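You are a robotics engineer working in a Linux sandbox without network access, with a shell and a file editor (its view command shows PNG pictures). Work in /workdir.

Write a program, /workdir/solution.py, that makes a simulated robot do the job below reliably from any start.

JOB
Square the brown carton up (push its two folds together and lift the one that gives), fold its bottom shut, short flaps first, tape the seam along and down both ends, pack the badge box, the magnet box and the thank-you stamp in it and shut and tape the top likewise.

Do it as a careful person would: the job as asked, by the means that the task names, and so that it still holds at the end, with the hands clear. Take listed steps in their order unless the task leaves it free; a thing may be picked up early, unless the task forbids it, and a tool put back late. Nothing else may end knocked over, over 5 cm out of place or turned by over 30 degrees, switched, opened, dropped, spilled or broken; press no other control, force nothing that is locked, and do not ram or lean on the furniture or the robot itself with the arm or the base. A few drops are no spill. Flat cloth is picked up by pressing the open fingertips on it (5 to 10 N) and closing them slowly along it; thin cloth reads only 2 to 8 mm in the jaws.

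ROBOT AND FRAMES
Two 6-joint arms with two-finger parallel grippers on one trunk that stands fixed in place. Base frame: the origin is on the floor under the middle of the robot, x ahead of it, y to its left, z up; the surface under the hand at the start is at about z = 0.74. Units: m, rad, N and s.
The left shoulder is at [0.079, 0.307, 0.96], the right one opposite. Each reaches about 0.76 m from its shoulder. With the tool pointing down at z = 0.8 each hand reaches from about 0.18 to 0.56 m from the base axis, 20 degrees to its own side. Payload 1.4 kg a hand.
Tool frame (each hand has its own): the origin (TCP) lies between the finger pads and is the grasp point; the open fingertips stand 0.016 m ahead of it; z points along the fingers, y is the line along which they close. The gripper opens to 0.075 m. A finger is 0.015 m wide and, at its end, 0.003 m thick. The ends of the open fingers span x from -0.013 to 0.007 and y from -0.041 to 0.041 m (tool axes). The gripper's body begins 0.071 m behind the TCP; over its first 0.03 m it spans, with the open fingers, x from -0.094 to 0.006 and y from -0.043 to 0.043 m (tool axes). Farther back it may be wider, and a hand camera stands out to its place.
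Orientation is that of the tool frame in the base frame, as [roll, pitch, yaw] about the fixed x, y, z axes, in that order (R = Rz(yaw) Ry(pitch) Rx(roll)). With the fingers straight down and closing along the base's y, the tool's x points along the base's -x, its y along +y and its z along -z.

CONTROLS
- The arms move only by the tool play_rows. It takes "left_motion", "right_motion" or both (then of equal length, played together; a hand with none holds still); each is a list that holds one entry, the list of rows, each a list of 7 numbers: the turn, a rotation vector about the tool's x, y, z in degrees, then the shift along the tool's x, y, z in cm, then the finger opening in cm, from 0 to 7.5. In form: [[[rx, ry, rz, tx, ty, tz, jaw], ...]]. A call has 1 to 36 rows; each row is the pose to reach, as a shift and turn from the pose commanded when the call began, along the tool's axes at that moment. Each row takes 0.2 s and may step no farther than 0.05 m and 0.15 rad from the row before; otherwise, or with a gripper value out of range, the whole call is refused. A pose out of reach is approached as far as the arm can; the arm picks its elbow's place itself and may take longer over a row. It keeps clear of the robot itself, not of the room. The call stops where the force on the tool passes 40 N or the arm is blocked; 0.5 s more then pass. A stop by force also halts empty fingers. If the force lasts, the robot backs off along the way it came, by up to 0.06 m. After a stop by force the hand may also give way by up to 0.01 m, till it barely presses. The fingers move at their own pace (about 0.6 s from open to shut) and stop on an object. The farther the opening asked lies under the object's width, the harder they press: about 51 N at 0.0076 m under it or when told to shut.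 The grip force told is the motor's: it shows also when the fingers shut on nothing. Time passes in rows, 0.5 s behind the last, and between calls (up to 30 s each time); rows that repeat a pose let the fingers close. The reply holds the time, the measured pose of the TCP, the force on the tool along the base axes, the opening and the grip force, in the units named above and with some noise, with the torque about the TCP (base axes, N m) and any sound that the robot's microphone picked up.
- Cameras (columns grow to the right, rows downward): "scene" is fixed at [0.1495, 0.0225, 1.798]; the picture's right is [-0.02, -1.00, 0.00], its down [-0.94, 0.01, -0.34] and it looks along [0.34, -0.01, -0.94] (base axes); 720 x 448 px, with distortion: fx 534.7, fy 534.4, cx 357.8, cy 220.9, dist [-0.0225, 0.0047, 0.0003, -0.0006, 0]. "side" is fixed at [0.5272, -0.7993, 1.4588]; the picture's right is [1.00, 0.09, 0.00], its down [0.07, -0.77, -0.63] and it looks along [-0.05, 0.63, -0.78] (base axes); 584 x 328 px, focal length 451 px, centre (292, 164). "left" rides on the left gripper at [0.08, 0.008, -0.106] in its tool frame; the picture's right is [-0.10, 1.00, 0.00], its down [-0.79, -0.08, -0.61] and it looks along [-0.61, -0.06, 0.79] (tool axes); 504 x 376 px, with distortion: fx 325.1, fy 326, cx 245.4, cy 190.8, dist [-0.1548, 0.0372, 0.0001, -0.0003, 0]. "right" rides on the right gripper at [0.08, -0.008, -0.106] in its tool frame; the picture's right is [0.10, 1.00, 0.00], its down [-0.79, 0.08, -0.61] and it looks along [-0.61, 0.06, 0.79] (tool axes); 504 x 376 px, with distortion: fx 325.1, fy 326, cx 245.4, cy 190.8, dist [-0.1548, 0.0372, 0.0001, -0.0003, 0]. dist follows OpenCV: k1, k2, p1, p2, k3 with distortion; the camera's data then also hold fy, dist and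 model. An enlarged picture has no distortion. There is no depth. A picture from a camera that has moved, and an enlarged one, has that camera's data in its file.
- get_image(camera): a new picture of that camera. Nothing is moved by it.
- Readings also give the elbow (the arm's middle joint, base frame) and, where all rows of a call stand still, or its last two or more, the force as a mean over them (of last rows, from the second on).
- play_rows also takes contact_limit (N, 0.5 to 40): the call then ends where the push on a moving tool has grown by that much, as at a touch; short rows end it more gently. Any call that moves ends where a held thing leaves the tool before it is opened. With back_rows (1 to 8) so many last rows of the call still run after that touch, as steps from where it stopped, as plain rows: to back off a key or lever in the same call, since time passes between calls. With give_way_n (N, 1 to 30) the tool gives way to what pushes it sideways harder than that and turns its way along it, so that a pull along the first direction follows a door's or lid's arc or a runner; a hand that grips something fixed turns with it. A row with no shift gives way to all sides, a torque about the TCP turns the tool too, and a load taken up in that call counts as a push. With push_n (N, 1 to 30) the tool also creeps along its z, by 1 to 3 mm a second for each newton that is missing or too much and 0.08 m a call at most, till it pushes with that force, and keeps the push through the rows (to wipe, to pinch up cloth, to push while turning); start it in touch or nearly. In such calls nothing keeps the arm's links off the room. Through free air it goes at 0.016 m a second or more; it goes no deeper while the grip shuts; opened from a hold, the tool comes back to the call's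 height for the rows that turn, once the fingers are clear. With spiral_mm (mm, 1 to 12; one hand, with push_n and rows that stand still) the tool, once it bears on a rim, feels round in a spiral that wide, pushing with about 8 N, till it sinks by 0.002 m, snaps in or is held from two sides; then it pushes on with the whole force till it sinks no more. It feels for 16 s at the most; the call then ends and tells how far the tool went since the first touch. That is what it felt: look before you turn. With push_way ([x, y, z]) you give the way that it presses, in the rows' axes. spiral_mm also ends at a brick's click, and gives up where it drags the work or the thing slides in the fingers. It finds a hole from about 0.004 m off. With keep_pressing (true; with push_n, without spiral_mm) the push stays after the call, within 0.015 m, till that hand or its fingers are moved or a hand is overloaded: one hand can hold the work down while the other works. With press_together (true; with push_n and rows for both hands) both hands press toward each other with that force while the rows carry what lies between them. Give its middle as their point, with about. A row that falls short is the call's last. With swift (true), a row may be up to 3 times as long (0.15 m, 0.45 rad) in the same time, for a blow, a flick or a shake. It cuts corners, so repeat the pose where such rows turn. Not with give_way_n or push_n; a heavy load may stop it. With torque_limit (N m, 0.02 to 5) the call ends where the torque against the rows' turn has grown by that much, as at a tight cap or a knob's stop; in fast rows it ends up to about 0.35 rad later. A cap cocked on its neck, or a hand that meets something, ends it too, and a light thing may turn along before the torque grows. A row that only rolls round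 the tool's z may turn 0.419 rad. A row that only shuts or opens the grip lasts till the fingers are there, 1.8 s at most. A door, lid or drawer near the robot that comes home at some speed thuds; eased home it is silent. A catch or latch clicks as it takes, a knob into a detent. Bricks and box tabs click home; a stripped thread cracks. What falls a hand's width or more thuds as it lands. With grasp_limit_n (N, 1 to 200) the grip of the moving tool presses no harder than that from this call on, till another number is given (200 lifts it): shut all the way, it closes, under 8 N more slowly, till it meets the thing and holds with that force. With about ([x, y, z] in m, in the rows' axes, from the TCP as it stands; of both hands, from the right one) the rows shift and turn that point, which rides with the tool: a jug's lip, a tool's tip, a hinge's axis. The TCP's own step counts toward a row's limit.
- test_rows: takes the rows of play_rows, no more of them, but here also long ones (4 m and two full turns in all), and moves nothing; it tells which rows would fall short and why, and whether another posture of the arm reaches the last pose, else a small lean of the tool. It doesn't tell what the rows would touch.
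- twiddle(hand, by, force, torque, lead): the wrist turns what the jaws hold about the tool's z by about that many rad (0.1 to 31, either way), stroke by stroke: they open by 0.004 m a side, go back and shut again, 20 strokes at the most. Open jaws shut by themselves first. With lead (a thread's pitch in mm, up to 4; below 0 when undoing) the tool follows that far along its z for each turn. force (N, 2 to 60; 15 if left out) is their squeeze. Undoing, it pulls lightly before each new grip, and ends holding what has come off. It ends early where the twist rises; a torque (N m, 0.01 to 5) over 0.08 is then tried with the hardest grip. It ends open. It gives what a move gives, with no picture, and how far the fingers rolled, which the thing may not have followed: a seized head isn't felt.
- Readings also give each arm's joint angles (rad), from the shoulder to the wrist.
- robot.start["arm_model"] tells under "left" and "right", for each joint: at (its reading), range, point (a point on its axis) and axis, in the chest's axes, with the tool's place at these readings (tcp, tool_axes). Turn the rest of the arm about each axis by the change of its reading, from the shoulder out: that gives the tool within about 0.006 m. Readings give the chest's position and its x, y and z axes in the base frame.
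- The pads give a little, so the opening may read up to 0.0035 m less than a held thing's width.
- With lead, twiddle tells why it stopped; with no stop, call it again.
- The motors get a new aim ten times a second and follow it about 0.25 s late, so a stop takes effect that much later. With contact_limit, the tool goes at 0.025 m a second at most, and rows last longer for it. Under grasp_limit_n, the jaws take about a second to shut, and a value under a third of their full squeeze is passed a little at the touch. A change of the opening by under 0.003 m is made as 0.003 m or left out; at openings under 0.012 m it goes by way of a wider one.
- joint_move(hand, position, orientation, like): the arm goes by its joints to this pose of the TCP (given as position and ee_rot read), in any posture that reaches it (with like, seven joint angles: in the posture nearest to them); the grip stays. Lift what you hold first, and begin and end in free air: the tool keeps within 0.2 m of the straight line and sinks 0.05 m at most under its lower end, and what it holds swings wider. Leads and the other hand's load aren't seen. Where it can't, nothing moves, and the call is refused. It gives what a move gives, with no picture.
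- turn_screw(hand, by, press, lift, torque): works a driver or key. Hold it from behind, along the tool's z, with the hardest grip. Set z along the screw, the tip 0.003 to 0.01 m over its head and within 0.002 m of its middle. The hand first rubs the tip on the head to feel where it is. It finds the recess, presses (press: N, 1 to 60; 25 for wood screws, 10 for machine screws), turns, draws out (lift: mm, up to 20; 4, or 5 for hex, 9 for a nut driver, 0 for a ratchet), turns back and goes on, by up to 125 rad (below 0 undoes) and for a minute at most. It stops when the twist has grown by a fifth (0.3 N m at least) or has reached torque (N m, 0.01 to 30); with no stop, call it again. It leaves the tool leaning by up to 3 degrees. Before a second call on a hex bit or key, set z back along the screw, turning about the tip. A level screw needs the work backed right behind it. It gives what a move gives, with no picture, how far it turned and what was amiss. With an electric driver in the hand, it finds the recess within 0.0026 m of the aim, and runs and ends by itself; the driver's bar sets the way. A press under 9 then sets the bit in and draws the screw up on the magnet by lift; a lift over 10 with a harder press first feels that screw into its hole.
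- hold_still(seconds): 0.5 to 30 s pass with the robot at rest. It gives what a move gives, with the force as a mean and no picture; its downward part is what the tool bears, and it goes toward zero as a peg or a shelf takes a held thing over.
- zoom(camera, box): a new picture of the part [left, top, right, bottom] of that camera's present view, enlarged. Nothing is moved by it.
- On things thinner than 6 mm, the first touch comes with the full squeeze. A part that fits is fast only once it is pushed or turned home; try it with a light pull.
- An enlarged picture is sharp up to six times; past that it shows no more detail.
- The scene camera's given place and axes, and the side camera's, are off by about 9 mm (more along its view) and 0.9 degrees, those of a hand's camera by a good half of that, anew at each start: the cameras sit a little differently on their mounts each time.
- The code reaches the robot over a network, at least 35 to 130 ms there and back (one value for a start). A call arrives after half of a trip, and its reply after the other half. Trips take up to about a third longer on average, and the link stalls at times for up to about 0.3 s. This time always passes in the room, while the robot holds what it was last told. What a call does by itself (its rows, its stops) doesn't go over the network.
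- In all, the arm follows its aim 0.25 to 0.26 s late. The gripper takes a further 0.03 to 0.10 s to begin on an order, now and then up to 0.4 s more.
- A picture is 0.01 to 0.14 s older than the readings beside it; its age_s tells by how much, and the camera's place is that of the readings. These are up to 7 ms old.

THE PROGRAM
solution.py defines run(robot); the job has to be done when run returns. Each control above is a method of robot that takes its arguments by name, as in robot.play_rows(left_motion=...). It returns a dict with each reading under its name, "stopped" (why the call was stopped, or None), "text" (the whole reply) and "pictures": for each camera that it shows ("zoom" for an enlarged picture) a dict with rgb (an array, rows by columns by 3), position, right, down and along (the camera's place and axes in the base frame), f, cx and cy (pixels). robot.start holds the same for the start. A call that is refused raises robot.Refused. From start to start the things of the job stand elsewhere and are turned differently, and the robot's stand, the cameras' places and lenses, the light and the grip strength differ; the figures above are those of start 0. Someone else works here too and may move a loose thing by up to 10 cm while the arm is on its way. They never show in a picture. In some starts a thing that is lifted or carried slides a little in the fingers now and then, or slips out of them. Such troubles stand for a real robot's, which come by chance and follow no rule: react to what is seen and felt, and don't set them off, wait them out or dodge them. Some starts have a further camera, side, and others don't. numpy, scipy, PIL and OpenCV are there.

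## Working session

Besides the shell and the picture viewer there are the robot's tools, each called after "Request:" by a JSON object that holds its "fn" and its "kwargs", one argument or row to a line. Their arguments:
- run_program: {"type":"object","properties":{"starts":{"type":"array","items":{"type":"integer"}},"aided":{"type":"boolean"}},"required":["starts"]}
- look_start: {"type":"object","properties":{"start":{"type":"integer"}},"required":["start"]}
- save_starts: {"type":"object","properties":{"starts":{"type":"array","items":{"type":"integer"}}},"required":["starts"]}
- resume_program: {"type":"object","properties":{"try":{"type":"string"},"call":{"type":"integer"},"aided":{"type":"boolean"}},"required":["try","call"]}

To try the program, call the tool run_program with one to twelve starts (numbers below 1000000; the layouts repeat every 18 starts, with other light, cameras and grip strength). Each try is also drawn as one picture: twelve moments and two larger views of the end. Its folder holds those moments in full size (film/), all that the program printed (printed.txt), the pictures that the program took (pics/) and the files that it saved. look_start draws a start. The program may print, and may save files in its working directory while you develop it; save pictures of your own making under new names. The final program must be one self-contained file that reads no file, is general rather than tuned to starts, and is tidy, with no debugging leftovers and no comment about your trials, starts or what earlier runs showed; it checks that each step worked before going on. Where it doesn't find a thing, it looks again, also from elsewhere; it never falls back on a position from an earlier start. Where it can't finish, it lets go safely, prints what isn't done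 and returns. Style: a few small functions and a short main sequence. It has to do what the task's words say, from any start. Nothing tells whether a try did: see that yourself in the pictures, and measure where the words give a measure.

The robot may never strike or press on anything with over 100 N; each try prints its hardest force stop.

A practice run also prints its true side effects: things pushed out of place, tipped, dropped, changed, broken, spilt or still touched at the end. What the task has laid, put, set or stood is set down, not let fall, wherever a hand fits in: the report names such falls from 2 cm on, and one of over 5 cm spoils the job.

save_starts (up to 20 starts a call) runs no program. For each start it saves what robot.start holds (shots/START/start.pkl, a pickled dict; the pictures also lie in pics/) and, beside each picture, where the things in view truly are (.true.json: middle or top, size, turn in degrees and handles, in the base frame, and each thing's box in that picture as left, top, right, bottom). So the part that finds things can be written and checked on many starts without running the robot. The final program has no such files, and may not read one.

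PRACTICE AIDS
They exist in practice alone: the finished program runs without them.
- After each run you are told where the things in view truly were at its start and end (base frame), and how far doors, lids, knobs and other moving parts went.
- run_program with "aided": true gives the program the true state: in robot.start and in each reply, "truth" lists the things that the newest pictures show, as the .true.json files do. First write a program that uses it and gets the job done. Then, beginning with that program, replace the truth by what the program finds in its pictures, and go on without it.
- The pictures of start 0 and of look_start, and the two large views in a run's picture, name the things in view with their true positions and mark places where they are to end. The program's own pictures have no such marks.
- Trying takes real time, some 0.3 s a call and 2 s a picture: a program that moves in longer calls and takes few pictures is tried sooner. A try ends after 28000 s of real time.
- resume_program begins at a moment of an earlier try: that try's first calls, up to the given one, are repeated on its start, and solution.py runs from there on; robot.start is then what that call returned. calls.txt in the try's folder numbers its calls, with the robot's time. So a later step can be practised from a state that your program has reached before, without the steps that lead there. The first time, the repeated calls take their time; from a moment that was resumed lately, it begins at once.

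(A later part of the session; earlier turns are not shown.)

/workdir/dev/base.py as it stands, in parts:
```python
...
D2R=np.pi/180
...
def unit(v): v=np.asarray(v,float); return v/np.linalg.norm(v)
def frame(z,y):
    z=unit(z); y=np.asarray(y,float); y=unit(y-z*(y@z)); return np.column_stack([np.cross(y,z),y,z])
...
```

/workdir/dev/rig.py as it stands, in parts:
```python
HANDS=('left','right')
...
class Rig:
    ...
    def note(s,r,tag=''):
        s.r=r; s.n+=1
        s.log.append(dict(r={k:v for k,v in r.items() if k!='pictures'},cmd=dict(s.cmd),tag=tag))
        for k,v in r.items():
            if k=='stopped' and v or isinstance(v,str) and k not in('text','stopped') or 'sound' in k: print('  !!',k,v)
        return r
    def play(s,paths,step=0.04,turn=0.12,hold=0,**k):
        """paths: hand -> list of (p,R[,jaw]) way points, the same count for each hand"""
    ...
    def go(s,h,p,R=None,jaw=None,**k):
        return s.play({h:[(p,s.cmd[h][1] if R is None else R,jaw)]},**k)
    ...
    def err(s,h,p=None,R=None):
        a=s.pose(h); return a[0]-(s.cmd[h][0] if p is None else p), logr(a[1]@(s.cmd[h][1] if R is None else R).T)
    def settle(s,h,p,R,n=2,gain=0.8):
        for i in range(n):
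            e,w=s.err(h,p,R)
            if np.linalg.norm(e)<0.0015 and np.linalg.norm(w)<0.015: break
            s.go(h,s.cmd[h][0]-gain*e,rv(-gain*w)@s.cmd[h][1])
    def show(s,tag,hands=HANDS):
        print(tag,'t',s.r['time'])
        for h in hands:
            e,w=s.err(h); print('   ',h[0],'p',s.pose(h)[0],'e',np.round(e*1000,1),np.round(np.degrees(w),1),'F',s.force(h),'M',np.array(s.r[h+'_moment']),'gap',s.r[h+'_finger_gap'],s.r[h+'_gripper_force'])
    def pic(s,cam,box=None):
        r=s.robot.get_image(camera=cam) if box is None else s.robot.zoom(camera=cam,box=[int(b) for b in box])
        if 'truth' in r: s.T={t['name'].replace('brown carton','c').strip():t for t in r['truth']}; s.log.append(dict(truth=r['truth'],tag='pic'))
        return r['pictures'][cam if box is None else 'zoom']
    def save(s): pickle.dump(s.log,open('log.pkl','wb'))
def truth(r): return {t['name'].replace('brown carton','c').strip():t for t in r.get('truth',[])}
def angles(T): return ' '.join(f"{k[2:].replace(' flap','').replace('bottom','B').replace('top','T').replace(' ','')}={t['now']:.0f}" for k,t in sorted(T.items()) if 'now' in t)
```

Request:
{"fn": "run_program", "kwargs": {
  "starts": [13]
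}}

```text
start 13: the program ran to its end; ended at 78 s after 69 calls; force stops 0; side effects: none; picture: runs/004_start13/film.png
truly, at the start (base frame, m): brown carton middle [0.513, -0.088, 0.742], turned -95.0 degrees; badge box middle [0.316, 0.066, 0.755], turned -110.0 degrees; brown carton inside top [0.469, -0.085, 0.818], turned -95.0 degrees; magnet box middle [0.428, 0.133, 0.757], turned -24.0 degrees; thank-you stamp middle [0.549, 0.076, 0.752], turned 171.0 degrees; brown carton back bottom flap middle [0.412, -0.23, 0.751], turned to 0.0 degrees (shut 90.0, open 0.0); brown carton front bottom flap middle [0.425, -0.081, 0.742], turned to 0.0 degrees (shut 90.0, open 0.0); brown carton left bottom flap middle [0.432, -0.046, 0.748], turned to 0.0 degrees (shut 90.0, open 0.0); brown carton right bottom flap middle [0.413, -0.266, 0.744], turned to -0.0 degrees (shut 90.0, open 0.0); brown carton back wall middle [0.501, -0.238, 0.751], turned to 178.0 degrees (shut 90.0, open 0.0); brown carton left wall middle [0.516, -0.053, 0.748], turned to 2.0 degrees (shut 90.0, open 0.0); brown carton right wall middle [0.498, -0.273, 0.744], turned to 2.0 degrees (shut 90.0, open 0.0); brown carton back top flap middle [0.589, -0.245, 0.751], turned to 0.0 degrees (shut 90.0, open 0.0); brown carton front top flap middle [0.602, -0.096, 0.742], turned to 0.0 degrees (shut 90.0, open 0.0); brown carton left top flap middle [0.601, -0.061, 0.748], turned to 0.0 degrees (shut 90.0, open 0.0); brown carton right top flap middle [0.583, -0.28, 0.744], turned to -0.0 degrees (shut 90.0, open 0.0)
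truly, at the end (base frame, m): badge box middle [0.316, 0.066, 0.755], turned -110.0 degrees; brown carton inside top [0.469, -0.085, 0.818], turned -95.0 degrees; magnet box middle [0.428, 0.133, 0.757], turned -24.0 degrees; thank-you stamp middle [0.549, 0.076, 0.752], turned 171.0 degrees; brown carton left bottom flap middle [0.432, -0.046, 0.748], turned to 0.0 degrees (shut 90.0, open 0.0); brown carton left wall middle [0.516, -0.053, 0.748], turned to 2.0 degrees (shut 90.0, open 0.0); brown carton front bottom flap middle [0.425, -0.081, 0.742], turned to 0.0 degrees (shut 90.0, open 0.0); brown carton back bottom flap middle [0.412, -0.23, 0.751], turned to 0.0 degrees (shut 90.0, open 0.0); brown carton back wall middle [0.501, -0.238, 0.751], turned to 178.0 degrees (shut 90.0, open 0.0); brown carton left top flap middle [0.601, -0.061, 0.748], turned to 0.0 degrees (shut 90.0, open 0.0); brown carton front top flap middle [0.602, -0.096, 0.742], turned to 0.0 degrees (shut 90.0, open 0.0); brown carton right bottom flap middle [0.413, -0.266, 0.744], turned to -0.0 degrees (shut 90.0, open 0.0); brown carton right wall middle [0.498, -0.273, 0.744], turned to 2.0 degrees (shut 90.0, open 0.0); brown carton back top flap middle [0.589, -0.245, 0.751], turned to 0.0 degrees (shut 90.0, open 0.0); brown carton right top flap middle [0.583, -0.28, 0.744], turned to -0.0 degrees (shut 90.0, open 0.0); leaflet middle [0.779, -0.169, 0.873], turned -93.0 degrees
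truly, parts that move: brown carton back bottom flap turns from 90 (shut) to 0 (open) degrees: 0 at the start, 0 to 0 on the way, 0 at the end; brown carton front bottom flap turns from 90 (shut) to 0 (open) degrees: 0 at the start, 0 to 0 on the way, 0 at the end; brown carton left bottom flap turns from 90 (shut) to 0 (open) degrees: 0 at the start, 0 to 0 on the way, 0 at the end; brown carton right bottom flap turns from 90 (shut) to 0 (open) degrees: -0 at the start, -0 to -0 on the way, -0 at the end; brown carton back wall turns from 90 (shut) to 0 (open) degrees: 178 at the start, 178 to 178 on the way, 178 at the end; brown carton left wall turns from 90 (shut) to 0 (open) degrees: 2 at the start, 2 to 2 on the way, 2 at the end; brown carton right wall turns from 90 (shut) to 0 (open) degrees: 2 at the start, 2 to 2 on the way, 2 at the end; brown carton back top flap turns from 90 (shut) to 0 (open) degrees: 0 at the start, 0 to 0 on the way, 0 at the end
rray([ 0.5, -0.8, -0.5]), array([ 0.2, -0.3,  0. ])) (array([ 0.3,  1. , -0.7]), array([ 0.2,  0.1, -0.1]))
a [-0.1 -1.7  2.4 -3.7  0.9 -0.6] [ 0.1 -0.9 -1.1  2.6 -1.1  1. ] [7.4 2.4 2.2] [-1.7  5.7  8.9]
   c (array([-4.7,  1.6,  2.3]), array([ 0.1,  1.5, -0.1])) (array([ 4.5, -1.5,  1.1]), array([-0.7, -1.1,  0. ]))
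   c (array([-4.4,  1.2,  2.2]), array([0.1, 1.5, 0. ])) (array([ 3.8, -2.3,  0.4]), array([-0.7, -1. ,  0.1]))
   c (array([ 0.3, -0.9,  1.8]), array([-0.2,  0.2,  0. ])) (array([ 3. , -2.4, -1.5]), array([-0.6, -0.8,  0.1]))
a [ 0.4  0.6 -0.5  1.6  1.1  1.2] [-0.2 -1.7  1.5 -3.7 -1.3 -1.2] [-4.5  1.7 -0.3] [9.  3.4 8.3]
h [ 0.4  0.6 -0.5  1.1  0.9  1. ] [-0.2 -1.5  1.4 -1.4 -1.1 -0.9] [-2.9  0.9 -0.3] [-0.1  1.8  5.9]
   c (array([ 0.2, -0.4, -0.7]), array([ 0.1,  0.3, -0.3])) (array([ 0.1, -0.3, -0.8]), array([-0. ,  0.2,  0.1]))
   c (array([ 0.3,  0. , -0.1]), array([ 0.1,  0.1, -0.2])) (array([-0.7, -0.9,  0.3]), array([-0.3,  0.4,  0. ]))
   c (array([ 0.1,  0. , -0.1]), array([ 0.1, -0.1, -0.1])) (array([-0.3, -0.8,  0.7]), array([-0.2,  0.3, -0.1]))
a [ 0.4 -1.4  1.2 -2.1  0.5 -1.4] [ 0.1  1.7 -0.5  1.   1.7  1.5] [3.  1.  2.8] [ -2.3  -2.  -10.3]
   c (array([-3.1, -1.8, -2.2]), array([-0. ,  0.9,  0.2])) (array([-0.1,  0.6,  0.3]), array([ 0.1, -0. ,  0.4]))
   c (array([-1. ,  1.1,  0.5]), array([-0.5,  0.5,  0.9])) (array([0.6, 0.3, 0.3]), array([ 0.2, -0.3,  0.6]))
   c (array([-0.6, -0. ,  0.4]), array([-0.6,  0.4,  0.6])) (array([0.8, 0.7, 0.4]), array([ 0.2, -0.3,  0.6]))
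a [-0.1 -1.4 -0.1  2.  -1.6 -0.9] [-0.2 -0.3 -0.9 -1.  -1.6  1.7] [-7.  -1.4  7.4] [7.7 3.7 2.2]
h [-0.1 -1.4 -0.1  1.1 -0.9 -0.8] [-0.2 -0.3 -0.8 -0.9 -0.9  0.9] [-3.4 -0.9  8.3] [7.2 1.5 2.6]
   c (array([-2.1,  0.6, -2. ]), array([ 0.2,  0.8, -0.1])) (array([ 0.7,  0.4, -0.1]), array([ 0.3, -0.6, -0.5]))
   c (array([ 0.2,  1.2, -1.4]), array([0.2, 0.3, 0.1])) (array([-1.6, -0.6,  1. ]), array([-0.2,  0. ,  0.1]))
   c (array([ 1.9, -0.2, -0.3]), array([-0.1, -0.3,  0.2])) (array([-2.5, -0.6,  1. ]), array([-0.2,  0.3,  0.2]))
a [-0.2 -1.3  0.9 -3.5 -1.5  0.6] [-0.  -1.3  1.4 -1.6  0.3 -1.8] [ 7.6 -8.1  1.9] [ 2.7 -2.   4. ]
   c (array([-8. ,  5.7, -0.7]), array([1.5, 1.9, 0.5])) (array([ 0.7, -0. ,  1.7]), array([-0.2, -0.1, -0.9]))
   c (array([-5.4,  5.6,  1.7]), array([1.5, 1.2, 0. ])) (array([0.2, 0.2, 0.1]), array([-0.2,  0.2, -0.9]))
   c (array([-2.5,  3.7,  1.1]), array([ 1. ,  0.7, -0. ])) (array([-1.3, -0. , -2.1]), array([-0.3,  0.7, -0.8]))
```

```bash
cd /workdir; d=$(ls -d runs/* | tail -1); cat $d/printed.txt | sed 's/array//g' | head -50; ls $d/pics | grep png
```

```text
a [ 0.4 -0.7 -1.   3.1 -0.8  1.1] [ 0.1  1.5 -1.2  3.  -1.5  2.2] [-7.  -3.5  7.1] [-6.7  5.7 -6.6]
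h [ 0.3 -0.7 -0.9  1.5 -0.6  0.9] [ 0.   1.4 -1.   1.2 -1.2  1. ] [-1.1 -4.   7.5] [ 0.2  4.3 -5. ]
   c (([-0.5, -2.3,  3.1]), ([-0.5, -0.4, -0.2])) (([ 0.2,  0.1, -2. ]), ([-0.2,  0.6, -0.1]))
   c (([-0. ,  0.5, -0.4]), ([ 0. , -0. , -0.2])) (([-0.9, -0.8,  1.1]), ([-0.3, -0.4,  0.2]))
   c (([-0. ,  1.4, -1.5]), ([ 0.3,  0.1, -0.1])) (([-0.4, -0.8,  0.9]), ([-0.3, -0.5,  0.2]))
a [-0.1 -1.2  0.8 -2.   1.4  1. ] [ 0.5  1.1 -0.8  2.2  2.7  1. ] [5.9 2.3 5.6] [-5.5 -3.6 -5.3]
   c (([-3.3,  0.1, -2.8]), ([-0.1,  0.9, -0.2])) (([3.6, 2.8, 1.7]), ([ 1. , -0.7,  0.3]))
   c (([-4.4,  0. , -2.8]), ([-0.2,  1.1, -0.5])) (([2.4, 1.8, 1.4]), ([ 1.2, -1. ,  0.5]))
   c (([-0.8, -0.8,  1.6]), ([-0.4,  0.4, -0.5])) (([2.3, 1.8, 1.3]), ([ 0.8, -1. ,  0.6]))
a [ 0.4  1.7 -1.1 -1.5  1.4  0.9] [-0.2 -1.3  1.2 -3.2 -1.7 -1. ] [11.5  0.8 -3.6] [8.2 3.5 3.6]
h [ 0.3  1.6 -0.7 -1.3  0.6  0.7] [-0.2 -1.3  1.1 -0.9 -0.9 -0.9] [ 8.8 -0.6 -5.2] [-0.7  1.1  3.2]
   c (([ 1.8, -0.7,  1.5]), ([ 0.2, -0.6,  0. ])) (([-1. , -0.8,  0.5]), ([ 0.2, -0.1,  0. ]))
   c (([-1.5,  1.3,  1. ]), ([-0.1,  0.1,  0.1])) (([-0.2, -0.8, -0.5]), ([-0.1,  0.1, -0.3]))
   c (([-1.9,  0.4,  0.6]), ([-0.1,  0.2,  0.1])) (([0.4, 0.3, 0.4]), ([-0.1, -0. , -0.3]))
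a [-0.2  1.5 -0.9  2.2 -2.2 -1. ] [ 0.4  0.8 -1.  -0.8 -1.5  1.5] [-3.  -3.7 -8. ] [8.4 7.4 0.1]
   c (([0.6, 2.7, 3.5]), ([ 0.8, -0.6,  0.4])) (([ 0.6, -1.1, -0.8]), ([-0.4,  0.4,  0.2]))
   c (([1.5, 2.9, 2.8]), ([ 0.9, -1.1,  0.7])) (([-0.7, -2.2,  0.2]), ([-0.6,  0.3,  0.4]))
   c (([1.6, 1.3, 2.8]), ([ 0.6, -1.2,  0.6])) (([-0.8, -2.3,  0.7]), ([-0.6,  0.2,  0.2]))
a [-0.3 -1.1 -0.7  1.7  1.   0.9] [-0.1 -1.1  1.5  0.5  1.2 -1.9] [-0.8  5.   8. ] [-7.2 -8.9  1.5]
h [-0.3 -1.1 -0.6  1.4  0.7  0.7] [-0.1 -1.1  1.4  0.5  1.2 -0.8] [-0.2  3.6  7.9] [-7.  -7.3  1.3]
   c (([0.5, 0.7, 0.5]), ([0.2, 0.2, 0.1])) (([ 0.5, -0.8,  1.4]), ([-0.1,  0.1,  0.1]))
   c (([ 0.1, -0.6, -1.6]), ([ 0.1,  0.1, -0.2])) (([1.2, 0.7, 0.9]), ([ 0.2, -0.1, -0.1]))
   c (([ 0.2, -0.7, -1.5]), ([ 0. ,  0.1, -0.2])) (([2.5, 1. , 1.1]), ([ 0.3, -0.4, -0.1]))
a [ 0.  -1.1  1.3 -2.9  1.7  1.6] [ 0.2 -1.4  1.  -1.8  2.2  0.9] [ 1.6  5.3 -4.2] [ 2.8 -3.9  2.4]
   c (([-2.3, -2.4,  2.5]), ([-0.7,  0.2, -0.5])) (([-3.6,  3. , -0.1]), ([0.9, 0.9, 0. ]))
   c (([-3.2, -2.5,  2.8]), ([-1.1,  0.4, -0.4])) (([0.4, 2.8, 2.8]), ([1. , 0.1, 0.4]))
   c (([-2.4, -2.9,  2.8]), ([-1. ,  0.4, -0.5])) (([0. , 2.8, 1.7]), ([1.1, 0.2, 0.4]))
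a [-0.2 -1.3  1.4 -1.8 -1.5 -1.4] [-0.1  1.4 -0.7  1.4 -1.2  0.8] [ 1.4 -2.6 -0.3] [-2.3  4.2 -5.2]
h [-0.2 -1.3  1.3 -1.4 -0.9 -0.8] [ 0.   1.4 -0.6  0.8 -0.9  0.8] [ 0.1 -1.5  0.3] [-1.4  3.9 -6.4]
   c (([ 0.1,  1.4, -0.6]), ([ 0.2,  0.1, -0.1])) (([-0.7,  0.8, -4. ]), ([0.5, 0.6, 0. ]))
   c (([ 0.1,  0.4, -0.5]), ([0.2, 0. , 0.3])) (([-1.1, -0.1, -2.9]), ([0. , 0.4, 0. ]))
   c (([-0.3,  0.3, -0.3]), ([0.2, 0.1, 0.4])) (([-0. ,  0.2,  0.7]), ([-0.3, -0. ,  0. ]))
a [ 0.4  1.  -0.8 -1.6  2.4  2.9] [-0.3 -1.5  1.4 -2.2 -2.2 -1.6] [ 5.4  8.  -0.4] [4.1 2.9 1.9]
   c (([ 2.4, -1.8,  0.9]), ([-0.2, -1. , -1.7])) (([-1.9, -2.8,  1.8]), ([-0.7,  0.6, -0.5]))
   c (([-0.9, -3.5, -0.7]), ([-0.5, -1. , -1.9])) (([-1.9, -2.9,  2.2]), ([-1.1,  0.6, -0.7]))
   c (([-2.2, -2.9, -1.2]), ([-0.7, -0.1, -0.6])) (([-1.1, -1.7,  2.3]), ([-1.1,  0.4, -0.4]))
a [-0.4 -0.2 -1.   1.2 -2.2 -2.5] [-0.4  1.1 -1.5  2.2  1.8 -1.5] [ 0.3 -2.9  5.1] [-2.5 -8.4 -0.7]
h [-0.4 -0.2 -0.8  1.1 -1.  -0.9] [-0.4  1.1 -0.9  1.2  1.  -0.9] [-0.6 -0.7  4.4] [-0.7 -5.7 -2.5]
   c (([-1.4, -0. ,  1.3]), ([-0. ,  0.1, -0.1])) (([-0.9, -0.1, -1.2]), ([-0.2,  0.5,  0.1]))
   c (([-0.4,  0.1, -0.5]), ([ 0.2, -0.2,  0.2])) (([ 0.2,  1. , -0.7]), ([ 0.2,  0.1, -0.1]))
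   c (([ 0.5, -0.8, -0.5]), ([ 0.2, -0.3,  0. ])) (([ 0.3,  1. , -0.7]), ([ 0.2,  0.1, -0.1]))
a [-0.1 -1.7  2.4 -3.7  0.9 -0.6] [ 0.1 -0.9 -1.1  2.6 -1.1  1. ] [7.4 2.4 2.2] [-1.7  5.7  8.9]
   c (([-4.7,  1.6,  2.3]), ([ 0.1,  1.5, -0.1])) (([ 4.5, -1.5,  1.1]), ([-0.7, -1.1,  0. ]))
   c (([-4.4,  1.2,  2.2]), ([0.1, 1.5, 0. ])) (([ 3.8, -2.3,  0.4]), ([-0.7, -1. ,  0.1]))
   c (([ 0.3, -0.9,  1.8]), ([-0.2,  0.2,  0. ])) (([ 3. , -2.4, -1.5]), ([-0.6, -0.8,  0.1]))
a [ 0.4  0.6 -0.5  1.6  1.1  1.2] [-0.2 -1.7  1.5 -3.7 -1.3 -1.2] [-4.5  1.7 -0.3] [9.  3.4 8.3]
h [ 0.4  0.6 -0.5  1.1  0.9  1. ] [-0.2 -1.5  1.4 -1.4 -1.1 -0.9] [-2.9  0.9 -0.3] [-0.1  1.8  5.9]
   c (([ 0.2, -0.4, -0.7]), ([ 0.1,  0.3, -0.3])) (([ 0.1, -0.3, -0.8]), ([-0. ,  0.2,  0.1]))
   c (([ 0.3,  0. , -0.1]), ([ 0.1,  0.1, -0.2])) (([-0.7, -0.9,  0.3]), ([-0.3,  0.4,  0. ]))
   c (([ 0.1,  0. , -0.1]), ([ 0.1, -0.1, -0.1])) (([-0.3, -0.8,  0.7]), ([-0.2,  0.3, -0.1]))
000_left.png
000_right.png
000_scene.png
000_side.png
079_scene.png
080_side.png
081_left.png
082_right.png
```

```bash
cd /workdir; cat > m.py <<'EOF'
#!/usr/bin/env python3
# montage: m.py [-r run] [-c cols] [-w width] [-s start] [-e end] [-k pattern]
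import sys,glob,os,argparse
from PIL import Image,ImageDraw
a=argparse.ArgumentParser(); a.add_argument('-r',default=None); a.add_argument('-c',type=int,default=3); a.add_argument('-w',type=int,default=500)
a.add_argument('-s',type=int,default=0); a.add_argument('-e',type=int,default=None); a.add_argument('-k',default=''); a.add_argument('-o',default='v/m.png'); a.add_argument('-d',default='pics'); a.add_argument('-i',default=None); a.add_argument('-t',type=int,default=1)
a=a.parse_args()
runs=sorted(glob.glob('runs/*'),key=lambda s:int(os.path.basename(s).split('_')[0]))
d=runs[-1] if a.r is None else [r for r in runs if int(os.path.basename(r).split('_')[0])==int(a.r)][0]
fs=[f for f in glob.glob(f'{d}/{a.d}/*.png') if not os.path.basename(f).startswith('000_') and any(k in os.path.basename(f) for k in a.k.split(','))]
def key(f):
    b=os.path.basename(f).split('_')[0]
    return (int(b) if b.isdigit() else 0,f)
fs.sort(key=key)
fs=fs[a.s:a.e:a.t] if a.i is None else [fs[int(i)] for i in a.i.split(',')]
h=int(a.w*0.66); n=len(fs); rows=(n+a.c-1)//a.c
W=Image.new('RGB',(a.w*min(a.c,n),h*rows))
for i,f in enumerate(fs):
    im=Image.open(f).convert('RGB'); k=min(a.w/im.width,h/im.height); im=im.resize((int(im.width*k),int(im.height*k)),Image.LANCZOS)
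    ImageDraw.Draw(im).text((3,3),os.path.basename(f)[:-4],fill=(255,255,0))
    W.paste(im,((i%a.c)*a.w,(i//a.c)*h))
W.save(a.o); print(d,n,W.size)
EOF
chmod +x m.py; ./m.py -c 2 -w 640
```

```text
runs/004_start13 4 (1280, 844)
```

View /workdir/v/m.png

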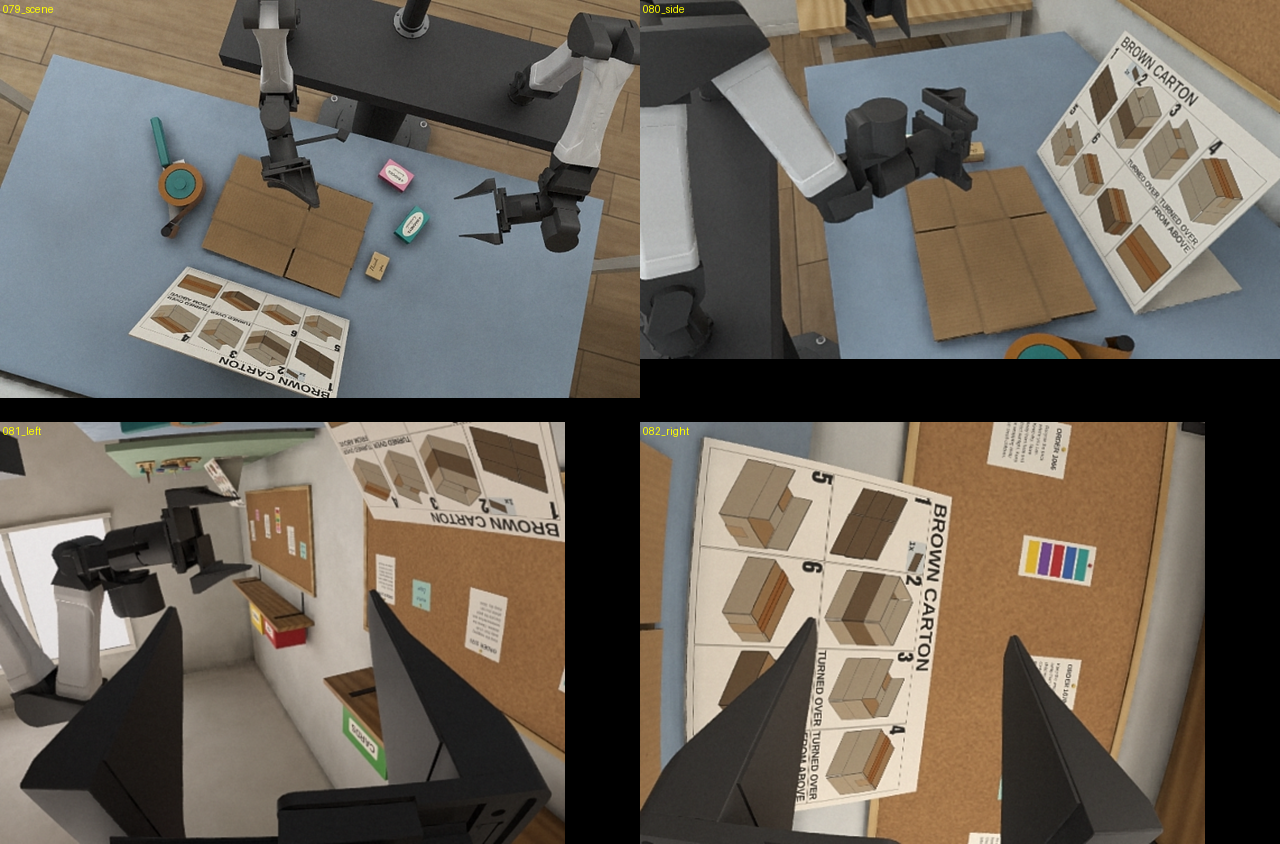

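```bash
cd /workdir; cat > dev/e3.py <<'EOF'
def run(robot):
    g=Rig(robot); T=truth(robot.start)
    b=T['c back wall']; a=-unit(b['axis']); u=np.cross(Z,a)   # a: bottom->top, u: right fold -> left fold
    RF=np.array(b['pivot']); RF[2]=0.747; LF=RF+0.37*u; HG=RF+0.15*u
    tl=15*D2R; tr=35*D2R
    RL=frame(-Z*np.cos(tl)-u*np.sin(tl),u); RR=frame(-Z*np.cos(tr)+u*np.sin(tr),u)
    def tip(p,R): return p-0.016*R[:,2]
    l0=LF+0.02*u; l0[2]=0.74; r0=RF-0.02*u; r0[2]=0.74
    g.play({'left':[(tip(l0+0.12*Z,RL),RL,0),(tip(l0+0.03*Z,RL),RL)],'right':[(tip(r0+0.12*Z,RR),RR,0),(tip(r0+0.03*Z,RR),RR)]},hold=3)
    g.settle('left',tip(l0+0.03*Z,RL),RL); g.settle('right',tip(r0+0.03*Z,RR),RR); g.show('above')
    off={h:-g.err(h)[0] for h in HANDS}
    for k in range(5):
        g.play({h:[(g.cmd[h][0]-Z*(0.02 if k==0 else 0.006),g.cmd[h][1])] for h in HANDS},hold=2); g.show('down')
    g.pic('side')
    cl,cr=g.cmd['left'],g.cmd['right']
    g.play({'left':[(cl[0]-0.018*u,cl[1])],'right':[(cr[0]+0.022*u,cr[1])]},step=0.005,hold=2); g.show('in')
    g.pic('side'); print(angles(g.T))
    cr=g.cmd['right']
    for th in (5,10,20,30,45,60,75,90,105,115):
        t=th*D2R
        g.go('right',cr[0]+u*(0.15*(1-np.cos(t))+0.006)+Z*0.15*np.sin(t),step=0.01,hold=1); g.show('arc%d'%th)
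        print('  before pic',angles(truth(g.r)))
        g.pic('side'); print('  ',angles(g.T),g.T['c back wall']['pivot'])
    for k in range(4):
        g.go('right',g.cmd['right'][0]-0.04*u,step=0.01,hold=2); g.pic('side'); print(angles(g.T))
    g.note(robot.hold_still(seconds=5)); g.pic('side'); print(angles(g.T))
    g.save()
EOF
cat dev/base.py dev/rig.py dev/e3.py > solution.py
```

```text
(no output)
```

Request:
{"fn": "run_program", "kwargs": {
  "starts": [1],
  "aided": true
}}

```text
start 1: the program ran to its end; ended at 42 s after 43 calls; force stops 0; side effects: none; picture: runs/005_start1/film.png
truly, at the start (base frame, m): brown carton middle [0.357, -0.127, 0.742], turned -89.0 degrees; badge box middle [0.262, 0.081, 0.755], turned 151.0 degrees; brown carton inside top [0.312, -0.127, 0.818], turned -89.0 degrees; magnet box middle [0.373, 0.115, 0.757], turned -135.0 degrees; thank-you stamp middle [0.578, -0.041, 0.752], turned -154.0 degrees; brown carton back wall middle [0.358, -0.277, 0.751], turned to 178.0 degrees (shut 90.0, open 0.0); brown carton back bottom flap middle [0.269, -0.277, 0.751], turned to 0.0 degrees (shut 90.0, open 0.0); brown carton front bottom flap middle [0.268, -0.128, 0.742], turned to 0.0 degrees (shut 90.0, open 0.0); brown carton left wall middle [0.356, -0.092, 0.748], turned to 2.0 degrees (shut 90.0, open 0.0); brown carton back top flap middle [0.447, -0.276, 0.751], turned to 0.0 degrees (shut 90.0, open 0.0); brown carton left bottom flap middle [0.271, -0.092, 0.748], turned to 0.0 degrees (shut 90.0, open 0.0); brown carton front top flap middle [0.445, -0.126, 0.742], turned to 0.0 degrees (shut 90.0, open 0.0); brown carton left top flap middle [0.441, -0.091, 0.748], turned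 to 0.0 degrees (shut 90.0, open 0.0); teal tape gun middle [0.479, -0.595, 0.769], turned 20.0 degrees
truly, at the end (base frame, m): brown carton middle [0.357, -0.113, 0.742], turned -90.0 degrees; badge box middle [0.262, 0.081, 0.755], turned 151.0 degrees; brown carton inside top [0.312, -0.113, 0.819], turned -90.0 degrees; magnet box middle [0.373, 0.115, 0.757], turned -135.0 degrees; thank-you stamp middle [0.578, -0.041, 0.752], turned -154.0 degrees; brown carton left wall middle [0.357, -0.078, 0.748], turned to 2.0 degrees (shut 90.0, open 0.0); brown carton left bottom flap middle [0.272, -0.077, 0.748], turned to 0.0 degrees (shut 90.0, open 0.0); brown carton left top flap middle [0.442, -0.078, 0.748], turned to 0.0 degrees (shut 90.0, open 0.0); brown carton right wall middle [0.356, -0.298, 0.744], turned to 2.0 degrees (shut 90.0, open 0.0); brown carton back wall middle [0.356, -0.263, 0.751], turned to 178.0 degrees (shut 90.0, open 0.0); brown carton right top flap middle [0.441, -0.298, 0.744], turned to -0.0 degrees (shut 90.0, open 0.0); brown carton front bottom flap middle [0.268, -0.113, 0.742], turned to -0.0 degrees (shut 90.0, open 0.0); brown carton front top flap middle [0.445, -0.113, 0.742], turned to -0.0 degrees (shut 90.0, open 0.0); brown carton back top flap middle [0.445, -0.263, 0.751], turned to 0.0 degrees (shut 90.0, open 0.0); brown carton back bottom flap middle [0.267, -0.262, 0.751], turned to 0.0 degrees (shut 90.0, open 0.0); teal tape gun middle [0.479, -0.595, 0.769], turned 20.0 degrees
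truly, parts that move: brown carton back wall turns from 90 (shut) to 0 (open) degrees: 178 at the start, 178 to 178 on the way, 178 at the end; brown carton back bottom flap turns from 90 (shut) to 0 (open) degrees: 0 at the start, 0 to 0 on the way, 0 at the end; brown carton front bottom flap turns from 90 (shut) to 0 (open) degrees: 0 at the start, 0 to 0 on the way, -0 at the end; brown carton left wall turns from 90 (shut) to 0 (open) degrees: 2 at the start, 2 to 2 on the way, 2 at the end; brown carton back top flap turns from 90 (shut) to 0 (open) degrees: 0 at the start, 0 to 0 on the way, 0 at the end; brown carton left bottom flap turns from 90 (shut) to 0 (open) degrees: 0 at the start, 0 to 0 on the way, 0 at the end; brown carton front top flap turns from 90 (shut) to 0 (open) degrees: 0 at the start, 0 to 0 on the way, -0 at the end; brown carton left top flap turns from 90 (shut) to 0 (open) degrees: 0 at the start, 0 to 0 on the way, 0 at the end
0.05] gap 0.0 46.5
    r p [ 0.3629 -0.3124  0.8505] e [ 4.7 -7.7 -9.3] [-1.3 -0.6  0.5] F [ 2.2 -1.2 -0.8] M [-0.05 -0.07  0.05] gap 0.0 41.9
  before pic backB=0 backT=0 backwall=178 frontB=-0 frontT=-0 leftB=0 leftT=0 leftwall=2
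   backB=0 backT=0 backwall=178 frontB=-0 frontT=-0 leftB=0 leftT=0 leftwall=2 [0.355, -0.373, 0.749]
arc75 t 24.2
    l p [0.3537 0.0037 0.7568] e [ 2.2 11.7 26.8] [0.6 0.9 0.4] F [-2.4  6.6 12.5] M [ 0.06 -0.07 -0.02] gap 0.0 46.2
    r p [ 0.3554 -0.2745  0.8673] e [-2.5 -6.  -7.5] [-0.9  1.5  0.4] F [ 1.7 -1.6 -0.1] M [-0.01  0.06  0.02] gap 0.0 42.0
  before pic backB=0 backT=0 backwall=178 frontB=-0 frontT=-0 leftB=0 leftT=0 leftwall=2
   backB=0 backT=0 backwall=178 frontB=-0 frontT=-0 leftB=0 leftT=0 leftwall=2 [0.355, -0.373, 0.749]
arc90 t 25.9
    l p [0.3537 0.0037 0.7568] e [ 2.2 11.7 26.8] [0.6 0.9 0.4] F [-1.4  7.2 12.9] M [ 0.07 -0.07  0.02] gap 0.0 46.1
    r p [ 0.3548 -0.2355  0.8717] e [-2.7 -5.8 -8.2] [-1.2  1.4  0.5] F [ 2.8 -1.9 -0.1] M [-0.03 -0.03  0.04] gap 0.0 42.3
  before pic backB=0 backT=0 backwall=178 frontB=-0 frontT=-0 leftB=0 leftT=0 leftwall=2
   backB=0 backT=0 backwall=178 frontB=-0 frontT=-0 leftB=0 leftT=0 leftwall=2 [0.355, -0.373, 0.749]
arc105 t 27.5
    l p [0.3537 0.0036 0.7568] e [ 2.2 11.6 26.8] [0.6 0.9 0.4] F [-1.7  6.8 13.6] M [ 0.08 -0.03  0.02] gap 0.0 45.8
    r p [ 0.3553 -0.1966  0.8669] e [-1.8 -5.8 -7.9] [-1.3  1.4  0.3] F [ 2.6 -2.1 -0.6] M [-0.02  0.    0.01] gap 0.0 42.5
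  before pic backB=0 backT=0 backwall=178 frontB=-0 frontT=-0 leftB=0 leftT=0 leftwall=2
   backB=0 backT=0 backwall=178 frontB=-0 frontT=-0 leftB=0 leftT=0 leftwall=2 [0.355, -0.373, 0.749]
arc115 t 28.9
    l p [0.3537 0.0036 0.7568] e [ 2.2 11.6 26.8] [0.7 0.9 0.4] F [-2.5  8.  12.9] M [ 0.06 -0.09 -0.02] gap 0.0 47.1
    r p [ 0.3568 -0.1713  0.8611] e [-0.1 -5.  -4.8] [-1.3  0.7  0.3] F [ 1.7 -1.3 -0.2] M [-0.05  0.06  0.02] gap 0.0 42.5
  before pic backB=0 backT=0 backwall=178 frontB=-0 frontT=-0 leftB=0 leftT=0 leftwall=2
   backB=0 backT=0 backwall=178 frontB=-0 frontT=-0 leftB=0 leftT=0 leftwall=2 [0.355, -0.373, 0.749]
backB=0 backT=0 backwall=178 frontB=-0 frontT=-0 leftB=0 leftT=0 leftwall=2
backB=0 backT=0 backwall=178 frontB=-0 frontT=-0 leftB=0 leftT=0 leftwall=2
backB=0 backT=0 backwall=178 frontB=-0 frontT=-0 leftB=0 leftT=0 leftwall=2
backB=0 backT=0 backwall=178 frontB=-0 frontT=-0 leftB=0 leftT=0 leftwall=2
backB=0 backT=0 backwall=178 frontB=-0 frontT=-0 leftB=0 leftT=0 leftwall=2
```

```bash
cd /workdir; d=$(ls -d runs/* | tail -1); cat $d/printed.txt | sed 's/array//g' | head -60; ./m.py -c 4 -w 400
```

```text
above t 6.1
    l p [0.3544 0.0075 0.7841] e [ 3.1 -2.5 10.1] [ 0.3 -1.4  0.3] F [ 0.6 -0.3  1.3] M [0.05 0.02 0.04] gap 0.0 46.4
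    r p [ 0.3591 -0.4169  0.784 ] e [-0.2 -9.2 10.1] [-1.6  0.3 -1. ] F [0.4 0.7 2.2] M [-0.05  0.05  0.02] gap 0.0 42.5
down t 7.2
    l p [0.3536 0.0078 0.7633] e [ 2.3 -2.2  9.3] [ 0.4 -1.2  0.3] F [ 0.51 -0.72  0.88] M [0.03 0.   0.  ] gap 0.0 46.2
    r p [ 0.3594 -0.4159  0.7627] e [ 0.1 -8.2  8.8] [-1.4  0.2 -0.8] F [-0.33 -0.42  1.16] M [-0.04  0.08 -0.01] gap 0.0 42.7
down t 8.4
    l p [0.3546 0.007  0.7591] e [ 3.3 -3.  11.1] [ 0.3 -1.4  0.2] F [-0.31 -0.29  1.35] M [0.03 0.04 0.01] gap 0.0 46.0
    r p [ 0.3599 -0.416   0.7568] e [ 0.6 -8.3  8.9] [-1.5  0.2 -0.8] F [-0.36 -0.26  1.31] M [-0.02  0.09  0.01] gap 0.0 42.4
down t 9.6
    l p [0.3549 0.0067 0.7577] e [ 3.6 -3.3 15.7] [ 0.1 -1.4  0.3] F [-0.37  0.5   3.55] M [0.05 0.   0.06] gap 0.0 46.5
    r p [ 0.3596 -0.4158  0.7546] e [ 0.3 -8.1 12.7] [-1.5  0.2 -0.8] F [-0.79 -2.13  5.59] M [-0.02  0.03 -0.01] gap 0.0 42.7
down t 10.8
    l p [0.3547 0.0066 0.7572] e [ 3.4 -3.4 21.2] [-0.4 -1.   0.4] F [-0.64  1.74  7.05] M [0.06 0.   0.05] gap 0.0 46.0
    r p [ 0.3598 -0.4159  0.7542] e [ 0.5 -8.2 18.3] [-1.5  0.2 -0.8] F [-1.23 -2.35  7.25] M [-0.05  0.06  0.03] gap 0.0 42.1
down t 11.9
    l p [0.354  0.006  0.7568] e [ 2.7 -4.  26.8] [-0.8 -0.6  0.4] F [-1.31  2.8  10.28] M [ 0.1  -0.05  0.03] gap 0.0 46.6
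    r p [ 0.3604 -0.4161  0.7538] e [ 1.1 -8.4 23.9] [-1.5  0.  -0.8] F [-2.28 -2.45 10.66] M [-0.05  0.01  0.04] gap 0.0 42.2
in t 14.0
    l p [0.3538 0.0038 0.7567] e [ 2.3 11.8 26.7] [0.3 0.9 0.3] F [-2.29  8.02 12.93] M [ 0.   -0.09  0.05] gap 0.0 45.8
    r p [ 0.3604 -0.4144  0.753 ] e [  1.3 -28.7  23.1] [-2.7 -0.4 -1.4] F [ -0.18 -12.36  14.88] M [-0.01  0.06  0.11] gap 0.0 42.4
backB=0 backT=0 backwall=178 frontB=0 frontT=0 leftB=0 leftT=0 leftwall=2
arc5 t 15.2
    l p [0.3537 0.0038 0.7567] e [ 2.2 11.8 26.7] [0.3 0.9 0.3] F [-1.5  8.  12.6] M [ 0.06 -0.08  0.03] gap 0.0 46.0
    r p [ 0.3626 -0.4072  0.7545] e [  3.6 -28.1  11.5] [-3.7 -1.2 -0.5] F [-0.2 -9.8 10.6] M [-0.04  0.05  0.11] gap 0.0 42.5
  before pic backB=0 backT=0 backwall=178 frontB=0 frontT=0 leftB=0 leftT=0 leftwall=2
   backB=0 backT=0 backwall=178 frontB=0 frontT=0 leftB=0 leftT=0 leftwall=2 [0.359, -0.387, 0.749]
arc10 t 16.4
    l p [0.3537 0.0038 0.7568] e [ 2.2 11.8 26.8] [0.4 0.9 0.4] F [-3.2  7.8 13. ] M [ 0.03 -0.12  0.03] gap 0.0 46.0
    r p [ 0.361  -0.3871  0.7549] e [ 2.  -9.7 -1.1] [-1.8 -0.9  0.6] F [ 0.6 -1.3 -0.5] M [-0.04  0.    0.06] gap 0.0 42.3
  before pic backB=0 backT=0 backwall=178 frontB=0 frontT=0 leftB=0 leftT=0 leftwall=2
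   backB=0 backT=0 backwall=178 frontB=0 frontT=0 leftB=0 leftT=0 leftwall=2 [0.358, -0.383, 0.749]
arc20 t 17.9
    l p [0.3537 0.0038 0.7568] e [ 2.2 11.8 26.8] [0.4 0.9 0.4] F [-1.8  7.8 12.5] M [ 0.03 -0.08  0.02] gap 0.0 46.3
    r p [ 0.3591 -0.3778  0.7689] e [  0.2  -7.2 -12.3] [-1.2 -0.4  0.5] F [ 2.  -2.8 -1.7] M [-0.05 -0.02  0.01] gap 0.0 42.6
  before pic backB=0 backT=0 backwall=178 frontB=-0 frontT=-0 leftB=0 leftT=0 leftwall=2
   backB=0 backT=0 backwall=178 frontB=-0 frontT=-0 leftB=0 leftT=0 leftwall=2 [0.355, -0.373, 0.749]
arc30 t 19.3
    l p [0.3537 0.0037 0.7568] e [ 2.2 11.7 26.8] [0.5 0.9 0.4] F [-1.9  7.6 13. ] M [ 0.04 -0.07  0.01] gap 0.0 46.2
    r p [ 0.3604 -0.3668  0.792 ] e [  1.6  -7.2 -12.9] [-1.2 -0.2  0.5] F [ 1.5 -2.4 -1.5] M [-0.07 -0.02  0.03] gap 0.0 42.9
  before pic backB=0 backT=0 backwall=178 frontB=-0 frontT=-0 leftB=0 leftT=0 leftwall=2
   backB=0 backT=0 backwall=178 frontB=-0 frontT=-0 leftB=0 leftT=0 leftwall=2 [0.355, -0.373, 0.749]
arc45 t 20.9
    l p [0.3537 0.0037 0.7568] e [ 2.2 11.7 26.8] [0.5 0.9 0.4] F [-2.3  7.7 12.3] M [ 0.02 -0.1   0.04] gap 0.0 46.2
    r p [ 0.3613 -0.3428  0.8251] e [  2.7  -7.1 -10.9] [-1.2 -0.4  0.5] F [ 2.4 -1.6 -1.3] M [-0.05 -0.04  0.07] gap 0.0 42.2
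  before pic backB=0 backT=0 backwall=178 frontB=-0 frontT=-0 leftB=0 leftT=0 leftwall=2
   backB=0 backT=0 backwall=178 frontB=-0 frontT=-0 leftB=0 leftT=0 leftwall=2 [0.355, -0.373, 0.749]
arc60 t 22.6
    l p [0.3537 0.0037 0.7568] e [ 2.2 11.7 26.8] [0.5 0.9 0.4] F [-1.   8.3 13. ] M [ 0.05 -0.07  0.05] gap 0.0 46.5
    r p [ 0.3629 -0.3124  0.8505] e [ 4.7 -7.7 -9.3] [-1.3 -0.6  0.5] F [ 2.2 -1.2 -0.8] M [-0.05 -0.07  0.05] gap 0.0 41.9
  before pic backB=0 backT=0 backwall=178 frontB=-0 frontT=-0 leftB=0 leftT=0 leftwall=2
   backB=0 backT=0 backwall=178 frontB=-0 frontT=-0 leftB=0 leftT=0 leftwall=2 [0.355, -0.373, 0.749]
arc75 t 24.2
    l p [0.3537 0.0037 0.7568] e [ 2.2 11.7 26.8] [0.6 0.9 0.4] F [-2.4  6.6 12.5] M [ 0.06 -0.07 -0.02] gap 0.0 46.2
    r p [ 0.3554 -0.2745  0.8673] e [-2.5 -6.  -7.5] [-0.9  1.5  0.4] F [ 1.7 -1.6 -0.1] M [-0.01  0.06  0.02] gap 0.0 42.0
  before pic backB=0 backT=0 backwall=178 frontB=-0 frontT=-0 leftB=0 leftT=0 leftwall=2
   backB=0 backT=0 backwall=178 frontB=-0 frontT=-0 leftB=0 leftT=0 leftwall=2 [0.355, -0.373, 0.749]
arc90 t 25.9
    l p [0.3537 0.0037 0.7568] e [ 2.2 11.7 26.8] [0.6 0.9 0.4] F [-1.4  7.2 12.9] M [ 0.07 -0.07  0.02] gap 0.0 46.1
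    r p [ 0.3548 -0.2355  0.8717] e [-2.7 -5.8 -8.2] [-1.2  1.4  0.5] F [ 2.8 -1.9 -0.1] M [-0.03 -0.03  0.04] gap 0.0 42.3
runs/005_start1 17 (1600, 1320)
```

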